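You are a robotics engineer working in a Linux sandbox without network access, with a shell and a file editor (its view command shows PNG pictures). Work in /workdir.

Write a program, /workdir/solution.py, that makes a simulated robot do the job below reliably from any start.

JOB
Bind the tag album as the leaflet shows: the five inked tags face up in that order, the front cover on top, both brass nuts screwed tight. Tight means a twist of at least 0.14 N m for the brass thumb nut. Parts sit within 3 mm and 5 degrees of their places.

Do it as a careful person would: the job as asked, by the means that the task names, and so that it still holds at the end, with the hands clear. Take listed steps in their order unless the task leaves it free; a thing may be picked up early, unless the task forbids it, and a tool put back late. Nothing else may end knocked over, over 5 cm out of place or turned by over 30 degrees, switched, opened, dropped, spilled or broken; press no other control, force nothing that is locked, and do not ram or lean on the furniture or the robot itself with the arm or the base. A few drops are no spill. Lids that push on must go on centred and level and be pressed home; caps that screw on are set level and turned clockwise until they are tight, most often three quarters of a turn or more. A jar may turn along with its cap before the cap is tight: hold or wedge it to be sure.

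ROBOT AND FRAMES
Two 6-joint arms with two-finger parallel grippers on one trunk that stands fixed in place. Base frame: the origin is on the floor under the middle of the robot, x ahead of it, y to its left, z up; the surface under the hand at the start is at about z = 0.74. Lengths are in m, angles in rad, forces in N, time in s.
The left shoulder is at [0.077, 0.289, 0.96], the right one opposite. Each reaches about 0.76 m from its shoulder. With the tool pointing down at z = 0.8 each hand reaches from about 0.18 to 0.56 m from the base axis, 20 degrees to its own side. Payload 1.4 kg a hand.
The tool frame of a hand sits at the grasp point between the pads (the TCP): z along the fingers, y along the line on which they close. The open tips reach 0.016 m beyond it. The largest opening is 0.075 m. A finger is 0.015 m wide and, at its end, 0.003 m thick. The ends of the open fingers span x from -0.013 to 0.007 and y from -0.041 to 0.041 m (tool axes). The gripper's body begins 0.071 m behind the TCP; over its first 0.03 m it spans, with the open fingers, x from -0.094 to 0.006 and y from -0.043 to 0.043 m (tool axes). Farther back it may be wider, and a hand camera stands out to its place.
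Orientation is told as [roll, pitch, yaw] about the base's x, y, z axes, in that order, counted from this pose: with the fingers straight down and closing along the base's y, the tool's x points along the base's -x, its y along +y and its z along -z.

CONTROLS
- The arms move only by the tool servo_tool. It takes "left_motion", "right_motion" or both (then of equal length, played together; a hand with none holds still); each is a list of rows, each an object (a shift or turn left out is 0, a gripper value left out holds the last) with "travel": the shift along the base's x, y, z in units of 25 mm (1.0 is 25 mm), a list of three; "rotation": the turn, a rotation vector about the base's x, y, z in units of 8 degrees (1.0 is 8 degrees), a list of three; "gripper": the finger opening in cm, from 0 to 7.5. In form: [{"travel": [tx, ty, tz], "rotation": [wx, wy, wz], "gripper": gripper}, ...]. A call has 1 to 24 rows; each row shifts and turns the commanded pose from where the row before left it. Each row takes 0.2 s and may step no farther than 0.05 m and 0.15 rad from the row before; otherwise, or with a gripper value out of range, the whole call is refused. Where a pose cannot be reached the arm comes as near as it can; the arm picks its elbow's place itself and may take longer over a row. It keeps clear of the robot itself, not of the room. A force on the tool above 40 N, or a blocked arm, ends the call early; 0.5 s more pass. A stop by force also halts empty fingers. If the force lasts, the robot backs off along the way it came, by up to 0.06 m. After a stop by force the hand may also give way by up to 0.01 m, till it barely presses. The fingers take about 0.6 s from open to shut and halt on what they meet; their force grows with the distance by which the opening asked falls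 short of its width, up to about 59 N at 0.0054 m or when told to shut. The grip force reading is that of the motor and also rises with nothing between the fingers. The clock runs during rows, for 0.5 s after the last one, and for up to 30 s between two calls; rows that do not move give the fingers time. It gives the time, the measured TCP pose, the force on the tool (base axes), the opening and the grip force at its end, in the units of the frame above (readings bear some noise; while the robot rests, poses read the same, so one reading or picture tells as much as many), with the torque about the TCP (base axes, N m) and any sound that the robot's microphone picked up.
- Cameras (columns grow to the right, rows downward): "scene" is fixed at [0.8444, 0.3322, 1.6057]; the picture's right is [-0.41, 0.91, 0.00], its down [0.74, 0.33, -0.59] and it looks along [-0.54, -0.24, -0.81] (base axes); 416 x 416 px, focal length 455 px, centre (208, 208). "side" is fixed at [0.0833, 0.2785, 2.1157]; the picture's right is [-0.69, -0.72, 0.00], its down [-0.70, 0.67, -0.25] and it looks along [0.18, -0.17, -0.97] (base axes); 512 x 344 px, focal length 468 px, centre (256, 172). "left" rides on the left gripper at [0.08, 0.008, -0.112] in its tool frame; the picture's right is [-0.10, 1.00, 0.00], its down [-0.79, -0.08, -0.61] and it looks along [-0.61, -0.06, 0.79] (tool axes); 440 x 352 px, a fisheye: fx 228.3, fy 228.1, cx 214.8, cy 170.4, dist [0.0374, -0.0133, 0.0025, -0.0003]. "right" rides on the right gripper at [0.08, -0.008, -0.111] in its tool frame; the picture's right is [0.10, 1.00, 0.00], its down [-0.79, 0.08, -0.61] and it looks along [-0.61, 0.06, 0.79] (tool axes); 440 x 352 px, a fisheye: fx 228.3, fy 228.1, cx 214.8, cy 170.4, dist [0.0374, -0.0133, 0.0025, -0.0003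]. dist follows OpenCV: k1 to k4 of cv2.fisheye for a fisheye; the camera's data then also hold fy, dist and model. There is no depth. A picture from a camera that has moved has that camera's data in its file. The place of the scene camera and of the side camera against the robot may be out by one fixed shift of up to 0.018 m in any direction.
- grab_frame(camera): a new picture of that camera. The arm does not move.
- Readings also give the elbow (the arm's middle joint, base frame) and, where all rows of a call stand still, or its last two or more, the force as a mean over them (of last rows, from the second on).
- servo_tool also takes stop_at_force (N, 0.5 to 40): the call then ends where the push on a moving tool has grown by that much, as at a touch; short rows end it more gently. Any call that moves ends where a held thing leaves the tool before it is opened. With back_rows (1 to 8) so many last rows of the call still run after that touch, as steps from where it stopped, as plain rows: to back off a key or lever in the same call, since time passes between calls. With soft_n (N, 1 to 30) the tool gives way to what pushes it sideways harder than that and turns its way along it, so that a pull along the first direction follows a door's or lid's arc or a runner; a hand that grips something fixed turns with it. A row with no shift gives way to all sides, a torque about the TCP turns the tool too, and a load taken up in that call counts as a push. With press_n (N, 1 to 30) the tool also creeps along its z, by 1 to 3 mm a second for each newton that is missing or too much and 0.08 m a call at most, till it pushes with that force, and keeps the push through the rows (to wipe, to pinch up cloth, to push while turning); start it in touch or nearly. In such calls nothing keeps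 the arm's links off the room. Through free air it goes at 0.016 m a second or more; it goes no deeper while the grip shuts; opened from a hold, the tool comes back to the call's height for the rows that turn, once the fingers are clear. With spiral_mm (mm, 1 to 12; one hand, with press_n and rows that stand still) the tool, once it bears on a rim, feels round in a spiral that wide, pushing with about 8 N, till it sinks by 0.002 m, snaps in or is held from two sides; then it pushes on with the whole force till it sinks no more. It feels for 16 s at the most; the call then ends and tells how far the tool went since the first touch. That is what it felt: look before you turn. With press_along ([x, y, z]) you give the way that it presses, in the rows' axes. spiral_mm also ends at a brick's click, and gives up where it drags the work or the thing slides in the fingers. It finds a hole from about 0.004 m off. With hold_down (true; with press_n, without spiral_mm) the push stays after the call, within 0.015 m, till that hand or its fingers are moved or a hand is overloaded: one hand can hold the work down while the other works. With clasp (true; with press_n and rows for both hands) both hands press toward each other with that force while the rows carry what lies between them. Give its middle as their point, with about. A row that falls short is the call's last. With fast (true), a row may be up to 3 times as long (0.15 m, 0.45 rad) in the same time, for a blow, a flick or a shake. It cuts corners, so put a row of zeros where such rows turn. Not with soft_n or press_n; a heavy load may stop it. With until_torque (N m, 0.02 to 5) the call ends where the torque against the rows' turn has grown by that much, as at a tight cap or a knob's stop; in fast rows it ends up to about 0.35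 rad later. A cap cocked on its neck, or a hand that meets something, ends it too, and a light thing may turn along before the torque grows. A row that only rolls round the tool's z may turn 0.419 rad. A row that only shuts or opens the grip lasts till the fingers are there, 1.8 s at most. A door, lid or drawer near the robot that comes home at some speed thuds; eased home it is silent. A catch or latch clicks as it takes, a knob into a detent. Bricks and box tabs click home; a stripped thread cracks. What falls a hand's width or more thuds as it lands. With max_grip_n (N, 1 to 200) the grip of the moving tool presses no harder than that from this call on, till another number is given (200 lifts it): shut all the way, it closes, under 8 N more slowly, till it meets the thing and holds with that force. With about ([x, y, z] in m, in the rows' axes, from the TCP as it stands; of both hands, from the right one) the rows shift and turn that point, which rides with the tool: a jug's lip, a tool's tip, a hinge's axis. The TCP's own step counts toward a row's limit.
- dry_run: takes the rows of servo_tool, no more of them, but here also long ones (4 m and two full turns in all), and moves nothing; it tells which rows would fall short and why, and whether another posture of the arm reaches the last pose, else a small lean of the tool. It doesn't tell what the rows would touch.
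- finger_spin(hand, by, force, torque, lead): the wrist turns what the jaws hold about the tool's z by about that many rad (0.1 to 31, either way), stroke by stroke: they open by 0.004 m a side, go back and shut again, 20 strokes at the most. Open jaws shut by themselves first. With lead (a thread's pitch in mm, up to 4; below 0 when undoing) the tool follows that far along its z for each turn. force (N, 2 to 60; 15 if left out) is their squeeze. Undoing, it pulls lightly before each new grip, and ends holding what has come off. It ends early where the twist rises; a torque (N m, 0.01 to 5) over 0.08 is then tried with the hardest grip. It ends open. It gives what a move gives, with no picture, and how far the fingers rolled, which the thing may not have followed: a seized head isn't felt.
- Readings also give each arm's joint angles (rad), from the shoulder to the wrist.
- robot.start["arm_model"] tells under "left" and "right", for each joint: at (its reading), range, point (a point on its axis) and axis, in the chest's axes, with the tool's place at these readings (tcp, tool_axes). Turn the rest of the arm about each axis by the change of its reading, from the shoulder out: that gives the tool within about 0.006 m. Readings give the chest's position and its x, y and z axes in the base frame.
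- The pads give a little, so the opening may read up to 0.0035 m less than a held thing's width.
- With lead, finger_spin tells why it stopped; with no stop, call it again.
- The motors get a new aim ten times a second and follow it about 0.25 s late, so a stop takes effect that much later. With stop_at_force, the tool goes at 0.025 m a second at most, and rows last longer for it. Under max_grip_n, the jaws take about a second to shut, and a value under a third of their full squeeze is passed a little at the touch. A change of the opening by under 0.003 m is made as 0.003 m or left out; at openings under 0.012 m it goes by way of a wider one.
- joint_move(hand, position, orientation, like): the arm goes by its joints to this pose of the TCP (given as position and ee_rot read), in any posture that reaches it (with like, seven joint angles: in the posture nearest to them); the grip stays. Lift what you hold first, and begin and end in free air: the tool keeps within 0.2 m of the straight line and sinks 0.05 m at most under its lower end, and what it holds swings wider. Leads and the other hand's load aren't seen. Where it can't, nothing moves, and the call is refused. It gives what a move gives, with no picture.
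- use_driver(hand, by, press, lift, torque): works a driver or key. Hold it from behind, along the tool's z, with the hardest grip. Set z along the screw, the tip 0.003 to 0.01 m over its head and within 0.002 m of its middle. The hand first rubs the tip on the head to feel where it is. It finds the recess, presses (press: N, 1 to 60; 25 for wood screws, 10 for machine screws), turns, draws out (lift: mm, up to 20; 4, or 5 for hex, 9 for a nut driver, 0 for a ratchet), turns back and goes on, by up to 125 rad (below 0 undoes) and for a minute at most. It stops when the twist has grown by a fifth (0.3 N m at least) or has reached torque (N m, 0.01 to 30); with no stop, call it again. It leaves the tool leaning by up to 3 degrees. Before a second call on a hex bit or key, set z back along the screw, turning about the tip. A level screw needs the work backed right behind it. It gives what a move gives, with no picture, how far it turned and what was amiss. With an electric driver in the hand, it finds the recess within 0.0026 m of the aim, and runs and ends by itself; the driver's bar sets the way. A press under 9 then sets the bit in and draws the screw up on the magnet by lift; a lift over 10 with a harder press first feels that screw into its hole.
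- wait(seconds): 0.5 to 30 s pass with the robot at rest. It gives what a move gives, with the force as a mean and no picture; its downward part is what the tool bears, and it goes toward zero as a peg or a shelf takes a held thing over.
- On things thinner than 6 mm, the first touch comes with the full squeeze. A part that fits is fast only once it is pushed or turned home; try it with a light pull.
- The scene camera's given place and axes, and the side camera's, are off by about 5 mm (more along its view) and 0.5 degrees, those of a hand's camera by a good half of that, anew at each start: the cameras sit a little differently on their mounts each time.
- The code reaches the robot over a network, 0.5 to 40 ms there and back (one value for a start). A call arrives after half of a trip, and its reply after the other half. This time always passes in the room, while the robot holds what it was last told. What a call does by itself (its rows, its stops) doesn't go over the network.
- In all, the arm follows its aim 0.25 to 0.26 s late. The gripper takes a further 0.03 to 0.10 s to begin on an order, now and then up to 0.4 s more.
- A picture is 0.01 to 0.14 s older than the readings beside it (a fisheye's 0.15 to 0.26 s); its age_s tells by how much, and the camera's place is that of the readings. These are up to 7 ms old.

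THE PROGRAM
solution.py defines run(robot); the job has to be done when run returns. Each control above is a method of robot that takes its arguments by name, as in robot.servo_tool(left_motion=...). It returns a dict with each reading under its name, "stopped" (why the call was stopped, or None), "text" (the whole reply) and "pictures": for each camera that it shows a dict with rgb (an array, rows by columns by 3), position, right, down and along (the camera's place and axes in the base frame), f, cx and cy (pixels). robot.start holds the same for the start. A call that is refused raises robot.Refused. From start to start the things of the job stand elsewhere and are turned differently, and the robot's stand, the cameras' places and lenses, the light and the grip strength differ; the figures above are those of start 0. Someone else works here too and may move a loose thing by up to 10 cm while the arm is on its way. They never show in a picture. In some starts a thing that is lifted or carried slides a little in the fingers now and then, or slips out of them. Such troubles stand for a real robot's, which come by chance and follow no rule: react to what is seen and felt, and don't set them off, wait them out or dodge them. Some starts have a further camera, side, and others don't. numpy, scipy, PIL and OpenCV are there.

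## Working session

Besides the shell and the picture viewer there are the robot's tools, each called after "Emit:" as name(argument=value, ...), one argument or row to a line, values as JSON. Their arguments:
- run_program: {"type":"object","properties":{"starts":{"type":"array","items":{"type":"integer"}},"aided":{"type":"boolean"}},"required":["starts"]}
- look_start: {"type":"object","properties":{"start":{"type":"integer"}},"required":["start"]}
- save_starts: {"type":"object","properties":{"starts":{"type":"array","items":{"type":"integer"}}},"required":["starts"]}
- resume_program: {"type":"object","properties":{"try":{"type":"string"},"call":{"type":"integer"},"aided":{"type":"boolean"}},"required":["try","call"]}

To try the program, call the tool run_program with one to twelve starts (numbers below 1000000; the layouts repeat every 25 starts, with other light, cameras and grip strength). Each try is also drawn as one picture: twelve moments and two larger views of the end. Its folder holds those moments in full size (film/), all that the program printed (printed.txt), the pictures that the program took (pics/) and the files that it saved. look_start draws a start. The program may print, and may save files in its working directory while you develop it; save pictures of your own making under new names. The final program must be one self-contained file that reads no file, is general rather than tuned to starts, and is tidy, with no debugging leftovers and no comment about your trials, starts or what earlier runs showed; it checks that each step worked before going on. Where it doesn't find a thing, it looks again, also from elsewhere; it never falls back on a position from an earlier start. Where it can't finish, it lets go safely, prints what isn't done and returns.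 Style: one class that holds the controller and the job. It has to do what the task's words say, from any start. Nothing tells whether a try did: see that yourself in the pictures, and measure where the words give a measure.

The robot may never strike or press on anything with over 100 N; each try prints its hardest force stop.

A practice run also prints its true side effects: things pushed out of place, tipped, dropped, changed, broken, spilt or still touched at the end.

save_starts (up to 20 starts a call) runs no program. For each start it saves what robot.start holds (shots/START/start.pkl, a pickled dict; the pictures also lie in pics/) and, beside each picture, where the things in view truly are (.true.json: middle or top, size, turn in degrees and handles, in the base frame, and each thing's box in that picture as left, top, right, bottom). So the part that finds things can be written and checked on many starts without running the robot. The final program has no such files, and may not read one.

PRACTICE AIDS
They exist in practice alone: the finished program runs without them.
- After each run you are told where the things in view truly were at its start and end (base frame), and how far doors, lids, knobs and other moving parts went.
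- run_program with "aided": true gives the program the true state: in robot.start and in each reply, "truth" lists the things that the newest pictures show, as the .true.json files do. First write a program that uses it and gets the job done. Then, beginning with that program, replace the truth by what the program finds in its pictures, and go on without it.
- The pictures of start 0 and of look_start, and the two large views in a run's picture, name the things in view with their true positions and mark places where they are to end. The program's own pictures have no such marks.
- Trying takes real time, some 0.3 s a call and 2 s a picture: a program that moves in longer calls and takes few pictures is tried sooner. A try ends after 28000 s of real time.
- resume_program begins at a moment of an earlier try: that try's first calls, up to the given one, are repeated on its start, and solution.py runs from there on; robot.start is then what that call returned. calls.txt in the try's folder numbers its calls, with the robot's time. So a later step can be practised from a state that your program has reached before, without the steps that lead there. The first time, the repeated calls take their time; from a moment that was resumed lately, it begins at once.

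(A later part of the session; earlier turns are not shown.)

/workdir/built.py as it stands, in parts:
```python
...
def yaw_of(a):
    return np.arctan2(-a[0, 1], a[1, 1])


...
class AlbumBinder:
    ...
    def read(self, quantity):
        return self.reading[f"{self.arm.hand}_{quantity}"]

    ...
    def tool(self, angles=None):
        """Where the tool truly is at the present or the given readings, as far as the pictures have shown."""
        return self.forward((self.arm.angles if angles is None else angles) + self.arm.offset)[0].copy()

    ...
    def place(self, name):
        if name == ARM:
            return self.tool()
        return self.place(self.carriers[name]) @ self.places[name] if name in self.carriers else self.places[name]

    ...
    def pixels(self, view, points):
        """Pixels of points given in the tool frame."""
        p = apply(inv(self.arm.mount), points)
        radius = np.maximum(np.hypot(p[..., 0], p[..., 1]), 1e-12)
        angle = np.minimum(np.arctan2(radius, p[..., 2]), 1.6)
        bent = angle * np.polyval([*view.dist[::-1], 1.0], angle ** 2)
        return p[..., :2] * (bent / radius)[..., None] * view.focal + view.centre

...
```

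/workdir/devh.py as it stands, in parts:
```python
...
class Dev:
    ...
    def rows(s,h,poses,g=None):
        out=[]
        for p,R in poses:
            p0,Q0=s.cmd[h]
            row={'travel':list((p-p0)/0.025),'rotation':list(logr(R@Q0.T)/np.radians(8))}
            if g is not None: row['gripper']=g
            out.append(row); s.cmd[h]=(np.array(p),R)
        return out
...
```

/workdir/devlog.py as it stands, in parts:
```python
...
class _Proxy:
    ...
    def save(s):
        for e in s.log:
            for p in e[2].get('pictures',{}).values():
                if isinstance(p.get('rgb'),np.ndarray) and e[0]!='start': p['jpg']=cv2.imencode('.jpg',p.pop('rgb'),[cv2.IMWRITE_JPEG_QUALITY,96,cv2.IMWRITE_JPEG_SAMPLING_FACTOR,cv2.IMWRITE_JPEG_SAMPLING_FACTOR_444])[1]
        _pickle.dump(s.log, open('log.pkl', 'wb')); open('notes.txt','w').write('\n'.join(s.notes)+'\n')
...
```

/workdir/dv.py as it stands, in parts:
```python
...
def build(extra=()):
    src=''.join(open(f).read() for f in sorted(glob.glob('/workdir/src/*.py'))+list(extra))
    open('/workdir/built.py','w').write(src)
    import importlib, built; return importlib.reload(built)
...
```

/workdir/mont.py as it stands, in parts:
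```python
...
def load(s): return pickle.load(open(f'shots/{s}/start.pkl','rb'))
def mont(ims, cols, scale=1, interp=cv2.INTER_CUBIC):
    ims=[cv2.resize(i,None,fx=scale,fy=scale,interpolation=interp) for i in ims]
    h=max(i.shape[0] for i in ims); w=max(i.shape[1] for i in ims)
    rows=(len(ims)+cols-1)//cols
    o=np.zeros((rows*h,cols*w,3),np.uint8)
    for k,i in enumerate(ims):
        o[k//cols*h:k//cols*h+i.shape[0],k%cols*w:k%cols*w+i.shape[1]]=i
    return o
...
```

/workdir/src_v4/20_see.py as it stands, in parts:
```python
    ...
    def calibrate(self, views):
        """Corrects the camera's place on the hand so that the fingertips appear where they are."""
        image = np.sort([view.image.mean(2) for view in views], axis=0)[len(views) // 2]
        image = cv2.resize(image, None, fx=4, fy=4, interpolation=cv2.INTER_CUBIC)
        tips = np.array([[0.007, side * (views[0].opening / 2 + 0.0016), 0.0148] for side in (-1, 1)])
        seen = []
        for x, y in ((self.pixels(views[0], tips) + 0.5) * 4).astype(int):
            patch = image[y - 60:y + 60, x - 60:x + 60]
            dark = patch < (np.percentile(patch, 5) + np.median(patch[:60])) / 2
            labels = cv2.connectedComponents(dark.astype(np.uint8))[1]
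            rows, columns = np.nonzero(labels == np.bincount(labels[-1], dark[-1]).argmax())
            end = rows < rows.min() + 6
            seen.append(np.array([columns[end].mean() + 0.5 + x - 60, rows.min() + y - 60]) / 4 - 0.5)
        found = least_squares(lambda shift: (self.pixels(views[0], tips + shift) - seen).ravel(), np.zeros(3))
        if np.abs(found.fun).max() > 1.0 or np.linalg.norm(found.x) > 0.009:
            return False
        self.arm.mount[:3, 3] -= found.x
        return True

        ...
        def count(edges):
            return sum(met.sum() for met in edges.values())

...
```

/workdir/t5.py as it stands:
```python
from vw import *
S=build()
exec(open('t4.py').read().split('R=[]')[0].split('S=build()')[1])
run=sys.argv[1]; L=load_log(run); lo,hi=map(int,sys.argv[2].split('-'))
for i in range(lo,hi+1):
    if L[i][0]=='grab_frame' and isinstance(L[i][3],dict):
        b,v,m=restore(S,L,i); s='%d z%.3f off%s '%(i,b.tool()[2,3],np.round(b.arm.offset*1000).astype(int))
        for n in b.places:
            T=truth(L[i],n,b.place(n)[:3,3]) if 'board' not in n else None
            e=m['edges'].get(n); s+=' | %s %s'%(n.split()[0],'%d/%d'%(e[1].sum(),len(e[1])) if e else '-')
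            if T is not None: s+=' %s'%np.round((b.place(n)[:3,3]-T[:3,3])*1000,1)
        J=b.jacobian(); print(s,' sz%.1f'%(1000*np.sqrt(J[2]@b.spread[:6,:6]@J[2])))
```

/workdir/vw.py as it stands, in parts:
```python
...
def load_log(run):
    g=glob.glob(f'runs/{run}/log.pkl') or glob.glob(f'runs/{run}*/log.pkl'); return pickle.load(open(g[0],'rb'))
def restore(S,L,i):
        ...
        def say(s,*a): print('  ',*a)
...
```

View /workdir/v/a.png

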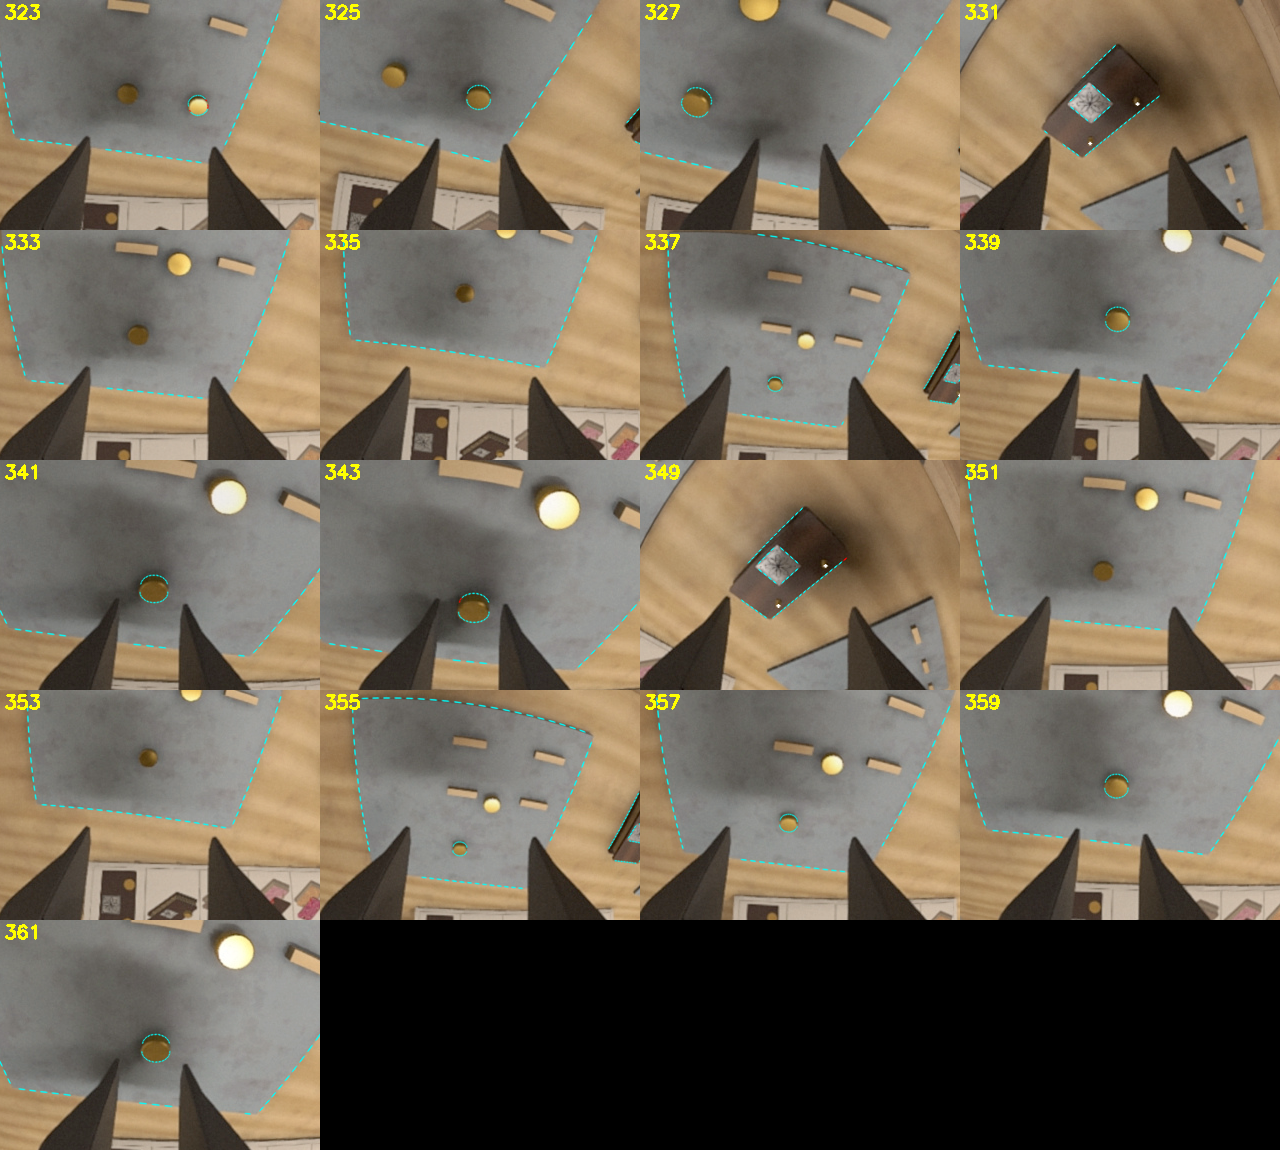

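```bash
cd /workdir && export OMP_NUM_THREADS=1 && python t5.py 028_start42 321-365 | cut -c1-170; python - <<'E'
from vw import *
S=build(); L=load_log('028_start42')
for i in (323,333,337,343,365):
    b,v,m=restore(S,L,i); print(i,{n:(b.place(n)[:3,3].round(4),round(S.yaw_of(b.place(n)),3)) for n in b.places if 'board' in n or 'nut' in n}, b.arm.mount[:3,3]*1000, b.tool()[:3,3]*1000,b.read('position'))
E
python vw.py 028_start42 343,365,385,410 -s 4 -c 4 -b 170,105,250,185
```

```text
321 z0.821 off[-39  32  -5  15  15 -27]  | album 8/8 [ -1.1 -10.7   0. ] | right 32/32 | front 60/60 [ -1.7 -10.5   0.2]  sz0.7
323 z0.858 off[-24  27  -7  23  12  -4]  | album 18/18 [ -1.7 -10.2   0. ] | right 41/41 | front 34/34 [ -1.8 -10.3   0.2] | first 20/24 [ -6.7 -13.6   0.4]  sz0.2
325 z0.826 off[-24  29 -10  24  12  -4]  | album 17/17 [ -1.6 -10.2   0. ] | right 33/33 | front 33/34 [ -1.7 -10.3   0.2] | first 24/24 [ -7.2 -13.8   0.6]  sz0.2
327 z0.787 off[-24  34 -17  23  12  -6]  | album 15/15 [ -1.2 -10.2   0. ] | right 25/25 | front 19/20 [ -1.7 -10.2   0.2] | first 24/24 [ -9.3 -12.9   0.7]  sz0.3
331 z0.855 off[-41  24   4  15  15 -41]  | album 8/8 [  3.1 -15.9   0. ] | front 39/39 [  3.2 -15.9   0.2]  sz1.0
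333 z0.854 off[-43  21   1  19  11   0]  | album 17/17 [  2. -15.   0.] | front 30/30 [  2.  -15.1   0.2] | right 41/41  sz0.2
335 z0.891 off[-41  19   3  22  10   1]  | album 16/16 [  2.  -15.1   0. ] | front 35/35 [  2.  -15.2   0.2] | right 44/44  sz0.2
337 z0.889 off[-41  12  20   8  11   5]  | album 26/26 [  1.1 -15.4   0. ] | front 42/42 [  0.6 -15.6   0.1] | right 57/57 | first 24/24 [-12.1 -20.9  -0.1]  sz0.2
339 z0.828 off[-42  16  10  15  13   4]  | album 8/8 [  1.  -15.4   0. ] | front 4/4 [  0.5 -15.6   0.1] | right 39/39 | first 24/24 [-12.9 -20.9   0.3]  sz0.1
341 z0.786 off[-43  22   3  20  11   2]  | album 2/2 [  1.1 -15.3   0. ] | front - [  0.6 -15.5   0.1] | right 33/33 | first 24/24 [-13.  -20.8   0.4]  sz0.1
343 z0.767 off[-44  23  -1  23  10   2]  | album - [  1.1 -15.3   0. ] | front - [  0.6 -15.5   0.1] | right 31/31 | first 22/24 [-13.1 -20.9   0.6]  sz0.1
349 z0.855 off[-44  25   2  19  14 -42]  | album 14/14 [  2.5 -16.2   0. ] | front 39/40 [  2.5 -16.3   0.2]  sz1.0
351 z0.854 off[-44  21   2  19  10  -1]  | album 17/17 [  1.2 -15.1   0. ] | front 26/26 [  1.2 -15.2   0.3] | right 41/41  sz0.2
353 z0.890 off[-41  20   3  21   9  -2]  | album 15/15 [  1.2 -15.2   0. ] | front 34/34 [  1.2 -15.3   0.3] | right 44/44  sz0.2
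355 z0.889 off[-41  10  24   6  10   1]  | album 24/26 [  0.  -15.3   0. ] | front 42/42 [ -0.4 -15.5   0.2] | right 63/63 | first 24/24 [-12.  -20.3  -0.1]  sz0.2
357 z0.856 off[-40  13  19  10  10  -1]  | album 20/20 [ -0.  -15.2   0. ] | front 34/34 [ -0.6 -15.4   0.2] | right 43/43 | first 24/24 [-12.2 -20.4  -0.1]  sz0.2
359 z0.828 off[-40  15  11  14  10  -1]  | album 8/8 [ -0.2 -15.2   0. ] | front 3/3 [ -0.8 -15.4   0.2] | right 39/39 | first 24/24 [-12.7 -20.4   0.2]  sz0.1
361 z0.786 off[-40  20   3  21  10   0]  | album - [ -0.2 -15.2   0. ] | front - [ -0.8 -15.4   0.2] | right 32/32 | first 24/24 [-12.9 -20.4   0.5]  sz0.1
363 z0.768 off[-44  22  -1  23  10  -1]  | album - [ -0.2 -15.1   0. ] | front - [ -0.7 -15.3   0.2] | right 31/31 | first 24/24 [-13.1 -20.4   0.7]  sz0.1
365 z0.768 off[-42  22  -2  24   9  -1]  | album - [ -0.2 -15.1   0. ] | front - [ -0.7 -15.4   0.2] | right 30/30 | first 23/24 [-13.1 -20.4   0.7]  sz0.1
323 {'right board': (array([ 0.39, -0.3 ,  0.75]), np.float64(-0.03)), 'first nut': (array([ 0.44, -0.22,  0.76]), np.float64(-0.0))} [  79.47   -7.4  -111.11] [ 435.3  -263.24  857.98] [0.44, -0.2516, 0.8658]
333 {'right board': (array([ 0.39, -0.3 ,  0.75]), np.float64(-0.052))} [  79.47   -7.4  -111.11] [ 425.72 -280.4   854.31] [0.4319, -0.2622, 0.8621]
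337 {'right board': (array([ 0.39, -0.3 ,  0.75]), np.float64(-0.053)), 'first nut': (array([ 0.44, -0.3 ,  0.76]), np.float64(-0.0))} [  79.47   -7.4  -111.11] [ 328.3  -282.05  889.  ] [0.3369, -0.2685, 0.8968]
343 {'right board': (array([ 0.39, -0.3 ,  0.75]), np.float64(-0.053)), 'first nut': (array([ 0.44, -0.3 ,  0.76]), np.float64(0.011))} [  79.47   -7.4  -111.11] [ 437.03 -295.16  767.4 ] [0.4456, -0.2764, 0.776]
365 {'right board': (array([ 0.39, -0.3 ,  0.75]), np.float64(-0.049)), 'first nut': (array([ 0.44, -0.3 ,  0.76]), np.float64(0.005))} [  79.47   -7.4  -111.11] [ 437.18 -298.82  767.5 ] [0.446, -0.2805, 0.776]
```

View /workdir/v/a.png

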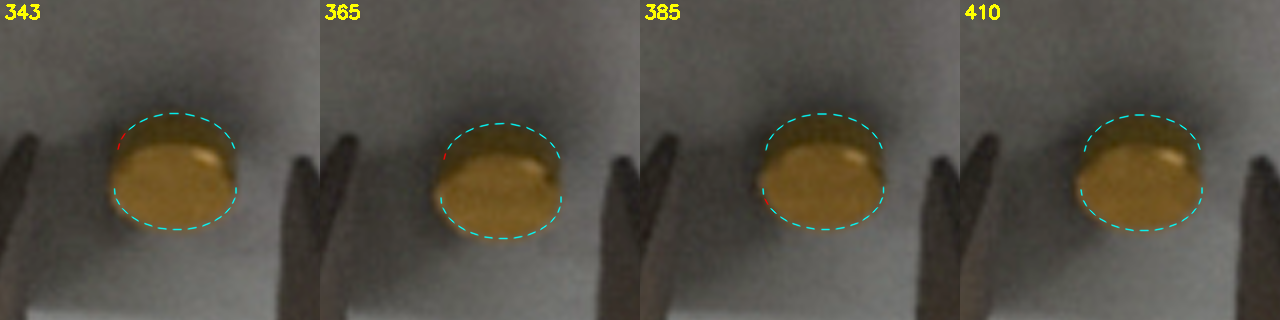

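```bash
cd /workdir && export OMP_NUM_THREADS=1 && cat > c6.py <<'E'
from vw import *
S=build(); C=pickle.load(open('n2.pkl','rb')); ims=[]
for run in sorted(sum((glob.glob('runs/%s*'%a) for a in sys.argv[1:]),[])):
    run=run[5:]; L=load_log(run); b0=S.AlbumBinder(types.SimpleNamespace(start=L[0][2]))
    m=[e[3] for e in L if isinstance(e[3],dict)][-1]
    print(run,*[ (h,((m['arms'][h]['mount']-b0.arms[h].mount)[:3,3]*1000).round(1)) for h in('left','right')],[ (np.mean(c['T'],0).round(1),c['dp'][0].round(1)) for c in C if c['run']==run])
E
python c6.py 026 028; python - <<'E'
from vw import *
S=build(); ims=[]
for run,i in(('028_start42',337),('028_start42',343),('028_start30',305),('028_start30',313)):
    L=load_log(run); i=max(k for k in range(i+1) if L[k][0]=='grab_frame'); b,v,m=restore(S,L,i); sc=5
    im=cv2.resize((255*(np.clip(v.image*np.median(b.arm.woods,axis=0)/128,0,255)/255.)**.6).astype(np.uint8),None,fx=sc,fy=sc,interpolation=cv2.INTER_CUBIC)
    tips=np.array([[0.007, side * (v.opening / 2 + 0.0016), 0.0148] for side in (-1, 1)])
    for p in b.pixels(v,tips):
        cv2.circle(im,tuple(int(x) for x in (p+.5)*sc),3,(0,255,0),-1); x,y=((p+.5)*sc).astype(int); ims.append(im[y-100:y+200,x-150:x+150])
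save('v/a.png',mont(ims,4))
E
```

```text
026_start45 ('left', array([ 0. , -0.8, -3.3])) ('right', array([-1.9,  0.9,  4.2])) [(array([ 2.2, -0.5,  8.3]), np.float64(-1.8)), (array([-0.7, -0.2,  8.9]), np.float64(-2.4))]
026_start46 ('left', array([ 4.2,  2.4, -3. ])) ('right', array([0. , 1.1, 0.8])) [(array([-0.3, -0.2, 11.4]), np.float64(-4.6)), (array([ 0.3, -0. ,  7.1]), np.float64(-1.3))]
026_start47 ('left', array([-2.9,  4. ,  0. ])) ('right', array([ 4.2,  1. , -3. ])) [(array([ 0.1, -0.7,  7.3]), np.float64(-1.0)), (array([0.1, 0.7, 6.7]), np.float64(-0.6))]
026_start48 ('left', array([ 1.9, -0.2, -0.8])) ('right', array([-0.3, -0.4, -6.2])) []
026_start49 ('left', array([-0.2,  0.3, -1.1])) ('right', array([0.1, 0.2, 1.1])) [(array([0.3, 0.2, 9.1]), np.float64(-2.2)), (array([-0.3,  0.6,  8.9]), np.float64(-1.7))]
026_start50 ('left', array([-2. ,  4.5,  2.1])) ('right', array([-0.8,  2.5, -3.3])) [(array([-0.7, -0.2, 10.4]), np.float64(-2.4)), (array([0.7, 0.4, 8.9]), np.float64(-1.7))]
026_start52 ('left', array([ 2. , -0.1,  0.3])) ('right', array([-0.8,  4.3,  4.7])) [(array([-0.3,  0.4, 10.6]), np.float64(-3.1))]
026_start53 ('left', array([ 2.8, -1.6, -1.5])) ('right', array([-1.3,  1.1, -1.1])) [(array([0.4, 0.3, 9.3]), np.float64(-2.3)), (array([ 0.6, -0.2,  8.5]), np.float64(-1.7))]
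026_start54 ('left', array([ 2.4,  2. , -3.7])) ('right', array([ 3.4, -0.1, -2.3])) [(array([0.6, 0.6, 9.8]), np.float64(-3.1)), (array([-1.5, -0.2,  7. ]), np.float64(-1.5))]
026_start56 ('left', array([ 0.8,  0.5, -2.8])) ('right', array([-0.6,  4.1,  5.2])) [(array([-0.4,  1.1,  6.4]), np.float64(-0.3)), (array([2.5, 0.3, 6.6]), np.float64(-0.2))]
026_start58 ('left', array([ 3.2,  2.8, -3. ])) ('right', array([-1.4, -1.2,  2. ])) [(array([-0.2, -0.8,  9.8]), np.float64(-3.1)), (array([-2.2,  0.1,  9.2]), np.float64(-2.9))]
026_start59 ('left', array([ 1.5, -0.3,  0.7])) ('right', array([-1.5,  1.4,  1.3])) [(array([ 1.4, -1.2,  9.1]), np.float64(-1.7)), (array([-0.2, -0.8,  7.3]), np.float64(-0.6))]
028_start26 ('left', array([ 0.1,  1.8, -0.5])) ('right', array([2.5, 1.5, 0.1])) [(array([ 1.3, -0.4,  9.7]), np.float64(-2.4)), (array([-0.6,  0.2, 11.3]), np.float64(-3.2)), (array([1.1, 0.1, 9. ]), np.float64(1.0)), (array([-0.9, -0.5,  8.4]), np.float64(-2.4)), (array([0.7, 0.1, 6.7]), np.float64(0.9)), (array([-1.8, -0. ,  8.7]), np.float64(-2.2)), (array([-1.6, -0.2,  8.1]), np.float64(-2.3)), (array([-3. , -0.3,  8.3]), np.float64(-2.7)), (array([-2. ,  0. ,  7.7]), np.float64(-2.3)), (array([-0.7, -0.2,  7.9]), np.float64(-2.5)), (array([-1.4, -0.4,  7.2]), np.float64(-2.2))]
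028_start30 ('left', array([ 2.8, -1.8,  2.3])) ('right', array([ 2.8,  0.1, -4.3])) [(array([ 0.9, -0.3,  7.4]), np.float64(-0.2)), (array([1.1, 0.2, 7.4]), np.float64(0.3))]
028_start32 ('left', array([ 0. , -3.1, -3.1])) ('right', array([-4.5,  3.3,  1.1])) [(array([0.4, 0.3, 7.8]), np.float64(-0.2)), (array([0.4, 0.3, 7.5]), np.float64(-0.9)), (array([3.1, 0.9, 6.9]), np.float64(0.9))]
028_start35 ('left', array([ 7.5, -2.6, -4.1])) ('right', array([ 3.7,  2. , -3.5])) [(array([0.8, 0.2, 9.4]), np.float64(-1.2)), (array([1.3, 0. , 8.5]), np.float64(-0.7))]
028_start36 ('left', array([-5.8, -0.6,  1.8])) ('right', array([-2.2,  2. ,  0.5])) [(array([-0.4,  0. ,  8.3]), np.float64(-2.1)), (array([-1.6,  0.7,  7.1]), np.float64(-0.9))]
028_start37 ('left', array([-4.4, -2. , -1.8])) ('right', array([ 3.1, -1.4, -1.9])) [(array([0.1, 0.4, 7.3]), np.float64(-0.8)), (array([2.5, 0.7, 8.1]), np.float64(0.1))]
028_start38 ('left', array([-3.2, -1.4,  0.7])) ('right', array([ 0.8,  0. , -0.8])) [(array([-0.2,  0.8,  8. ]), np.float64(-1.5)), (array([0.5, 0.7, 8.9]), np.float64(-1.5))]
028_start39 ('left', array([-3.3,  1.4,  2.9])) ('right', array([-1.6, -0.7,  1.4])) [(array([ 0.4,  0.3, 10.6]), np.float64(-3.1)), (array([ 0. ,  0.6, 11.2]), np.float64(-2.0))]
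028_start40 ('left', array([-0.5, -0.7,  0.6])) ('right', array([ 1. , -0.6,  0.2])) [(array([ 0.3, -0.1,  7.7]), np.float64(-0.7)), (array([0.6, 0. , 9.9]), np.float64(-2.0))]
028_start41 ('left', array([-0.4,  0.9, -2. ])) ('right', array([ 4.3,  2.5, -1.5])) [(array([-0.1, -0.2,  6.2]), np.float64(0.4)), (array([1.6, 0.3, 6.7]), np.float64(0.4))]
028_start42 ('left', array([-2.2,  0.9,  2.3])) ('right', array([0., 0., 0.])) []
028_start48 ('left', array([ 1.9, -0.1, -0.8])) ('right', array([-0.3, -0.4, -6.2])) [(array([-0.5,  0.2,  7.4]), np.float64(-0.3)), (array([1.4, 0.5, 7. ]), np.float64(-0.7))]
```

View /workdir/v/a.png

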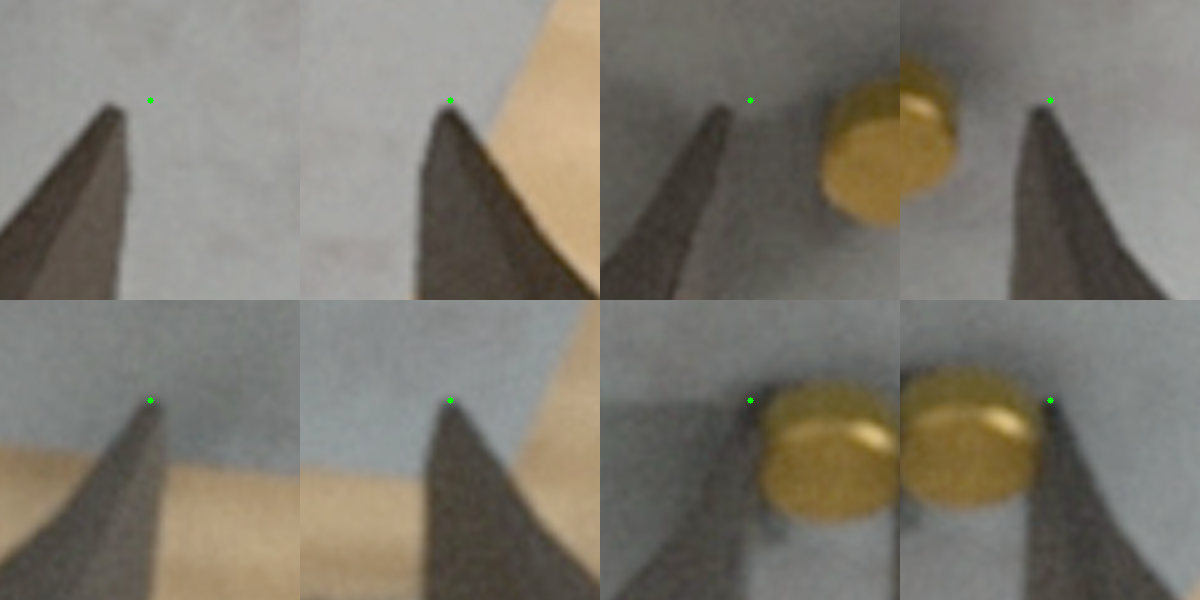

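```bash
cd /workdir && export OMP_NUM_THREADS=1 && python - <<'E'
def sub(f,a,b):
    s=open(f).read(); assert s.count(a)==1,(f,a,s.count(a)); open(f,'w').write(s.replace(a,b))
V='src/20_see.py'
sub(V,"""            patch = image[y - 60:y + 60, x - 60:x + 60]
            dark = patch < (np.percentile(patch, 5) + np.median(patch[:60])) / 2""","""            patch = image[y - 90:y + 90, x - 90:x + 90]
            dark = patch < (np.percentile(patch, 3) + np.median(patch[:90])) / 2""")
sub(V,"0.5 + x - 60, rows.min() + y - 60]","0.5 + x - 90, rows.min() + y - 90]")
sub(V,"""        if np.abs(found.fun).max() > 1.0 or np.linalg.norm(found.x) > 0.009:""","""        self.say("calibrate", found.x * 1000, np.abs(found.fun).max().round(2))  #D
        if np.abs(found.fun).max() > 1.5 or np.linalg.norm(found.x) > 0.016:""")
E
cat > c7.py <<'E'
from vw import *
S=build()
for run in sorted(sum((glob.glob('runs/%s*'%a) for a in sys.argv[1:]),[])):
    run=run[5:]; L=load_log(run); b0=S.AlbumBinder(types.SimpleNamespace(start=L[0][2])); last=[e[3] for e in L if isinstance(e[3],dict)][-1]; s=run
    for h in('left','right'):
        idx=[i for i,e in enumerate(L) if isinstance(e[3],dict) and e[3]['hand']==h][:6]; R=[restore(S,L,i) for i in idx]; b=R[0][0]; out=[]
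        b.say=lambda *a:out.append(a); ok=b.calibrate([r[1] for r in R])
        s+='  %s %s %s res %.2f diff %s'%(h[0],ok,out[0][1].round(1),out[0][2],((b.arm.mount-last['arms'][h]['mount'])[:3,3]*1000).round(1))
    print(s)
E
python c7.py 026 028
```

```text
026_start45  l True [-0.   0.8  3.3] res 0.31 diff [ 0.  0. -0.]  r True [ 1.9 -0.9 -4.3] res 0.00 diff [-0.  -0.   0.1]
026_start46  l True [-4.2 -2.4  3. ] res 0.19 diff [ 0.  0. -0.]  r True [-0.  -1.1 -0.8] res 0.12 diff [ 0.  0. -0.]
026_start47  l True [ 2.9 -3.9 -0. ] res 0.13 diff [ 0. -0. -0.]  r True [-4.2 -1.1  2.9] res 0.01 diff [-0.   0.1  0. ]
026_start48  l True [-2.   0.2  0.8] res 0.20 diff [ 0.1 -0.  -0. ]  r True [0.3 0.4 6.1] res 0.19 diff [0.  0.  0.1]
026_start49  l True [ 0.3 -0.2  1.1] res 0.19 diff [-0.1 -0.  -0. ]  r True [-0.1 -0.2 -1.1] res 0.04 diff [ 0.  -0.  -0.1]
026_start50  l True [ 2.1 -4.6 -2.2] res 0.07 diff [-0.  0.  0.]  r True [ 0.7 -2.5  3.3] res 0.29 diff [ 0.  0. -0.]
026_start52  l True [-2.1  0.  -0.4] res 0.02 diff [0.1 0.  0. ]  r True [ 0.8 -4.3 -4.7] res 0.38 diff [-0. -0.  0.]
026_start53  l True [-3.   1.6  1.6] res 0.10 diff [ 0.2 -0.  -0.1]  r True [ 1.3 -1.1  1.1] res 0.25 diff [ 0. -0. -0.]
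026_start54  l True [-2.5 -2.   3.8] res 0.04 diff [ 0.1 -0.  -0.1]  r True [-3.4  0.1  2.3] res 0.05 diff [ 0.  0. -0.]
026_start56  l True [-0.8 -0.5  2.7] res 0.23 diff [-0.  0.  0.]  r True [ 0.6 -4.1 -5.3] res 0.37 diff [-0.  -0.   0.2]
026_start58  l True [-3.2 -2.9  2.9] res 0.11 diff [-0.   0.   0.1]  r True [ 1.4  1.2 -2. ] res 0.28 diff [-0.  0.  0.]
026_start59  l True [-1.5  0.3 -0.8] res 0.14 diff [-0.  -0.   0.1]  r True [ 1.5 -1.4 -1.3] res 0.20 diff [-0. -0.  0.]
028_start26  l True [-0.1 -1.8  0.5] res 0.17 diff [-0.  0.  0.]  r True [-2.4 -1.5 -0.2] res 0.28 diff [-0.  -0.   0.1]
028_start30  l True [-2.9  1.8 -2.3] res 0.27 diff [0.1 0.  0.1]  r True [-2.8 -0.1  4.1] res 0.23 diff [0.  0.1 0.1]
028_start32  l True [-0.   3.1  3.1] res 0.06 diff [-0.  -0.   0.1]  r True [ 4.6 -3.4 -1.3] res 0.07 diff [-0.1  0.   0.1]
028_start35  l True [-7.5  2.6  4.1] res 0.21 diff [ 0. -0. -0.]  r True [-3.8 -2.   3.5] res 0.17 diff [ 0.1 -0.  -0. ]
028_start36  l True [ 5.9  0.6 -1.8] res 0.07 diff [-0.   0.   0.1]  r True [ 2.2 -2.  -0.6] res 0.22 diff [-0.  -0.   0.1]
028_start37  l True [4.5 2.  1.8] res 0.30 diff [-0.1 -0.  -0. ]  r True [-3.1  1.4  1.7] res 0.20 diff [-0.  -0.   0.2]
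028_start38  l True [ 3.2  1.4 -0.7] res 0.41 diff [-0.  -0.   0.1]  r True [-0.8 -0.1  0.8] res 0.19 diff [-0.  0.  0.]
028_start39  l True [ 3.3 -1.4 -2.9] res 0.14 diff [ 0. -0. -0.]  r True [ 1.6  0.7 -1.5] res 0.15 diff [-0.   0.   0.1]
028_start40  l True [ 0.6  0.6 -0.7] res 0.25 diff [-0.  0.  0.]  r True [-1.   0.6 -0.2] res 0.20 diff [-0. -0.  0.]
028_start41  l True [ 0.5 -1.   1.9] res 0.23 diff [-0.   0.   0.1]  r True [-4.5 -2.5  1.6] res 0.06 diff [ 0.2 -0.  -0.2]
028_start42  l True [ 2.3 -0.9 -2.4] res 0.24 diff [-0.  0.  0.]  r True [ 3.9 -2.9 -8.1] res 0.13 diff [-3.9  2.9  8.1]
028_start48  l True [-2.   0.2  0.8] res 0.20 diff [ 0.1 -0.   0. ]  r True [0.4 0.4 6.1] res 0.31 diff [-0.1 -0.   0.1]
```

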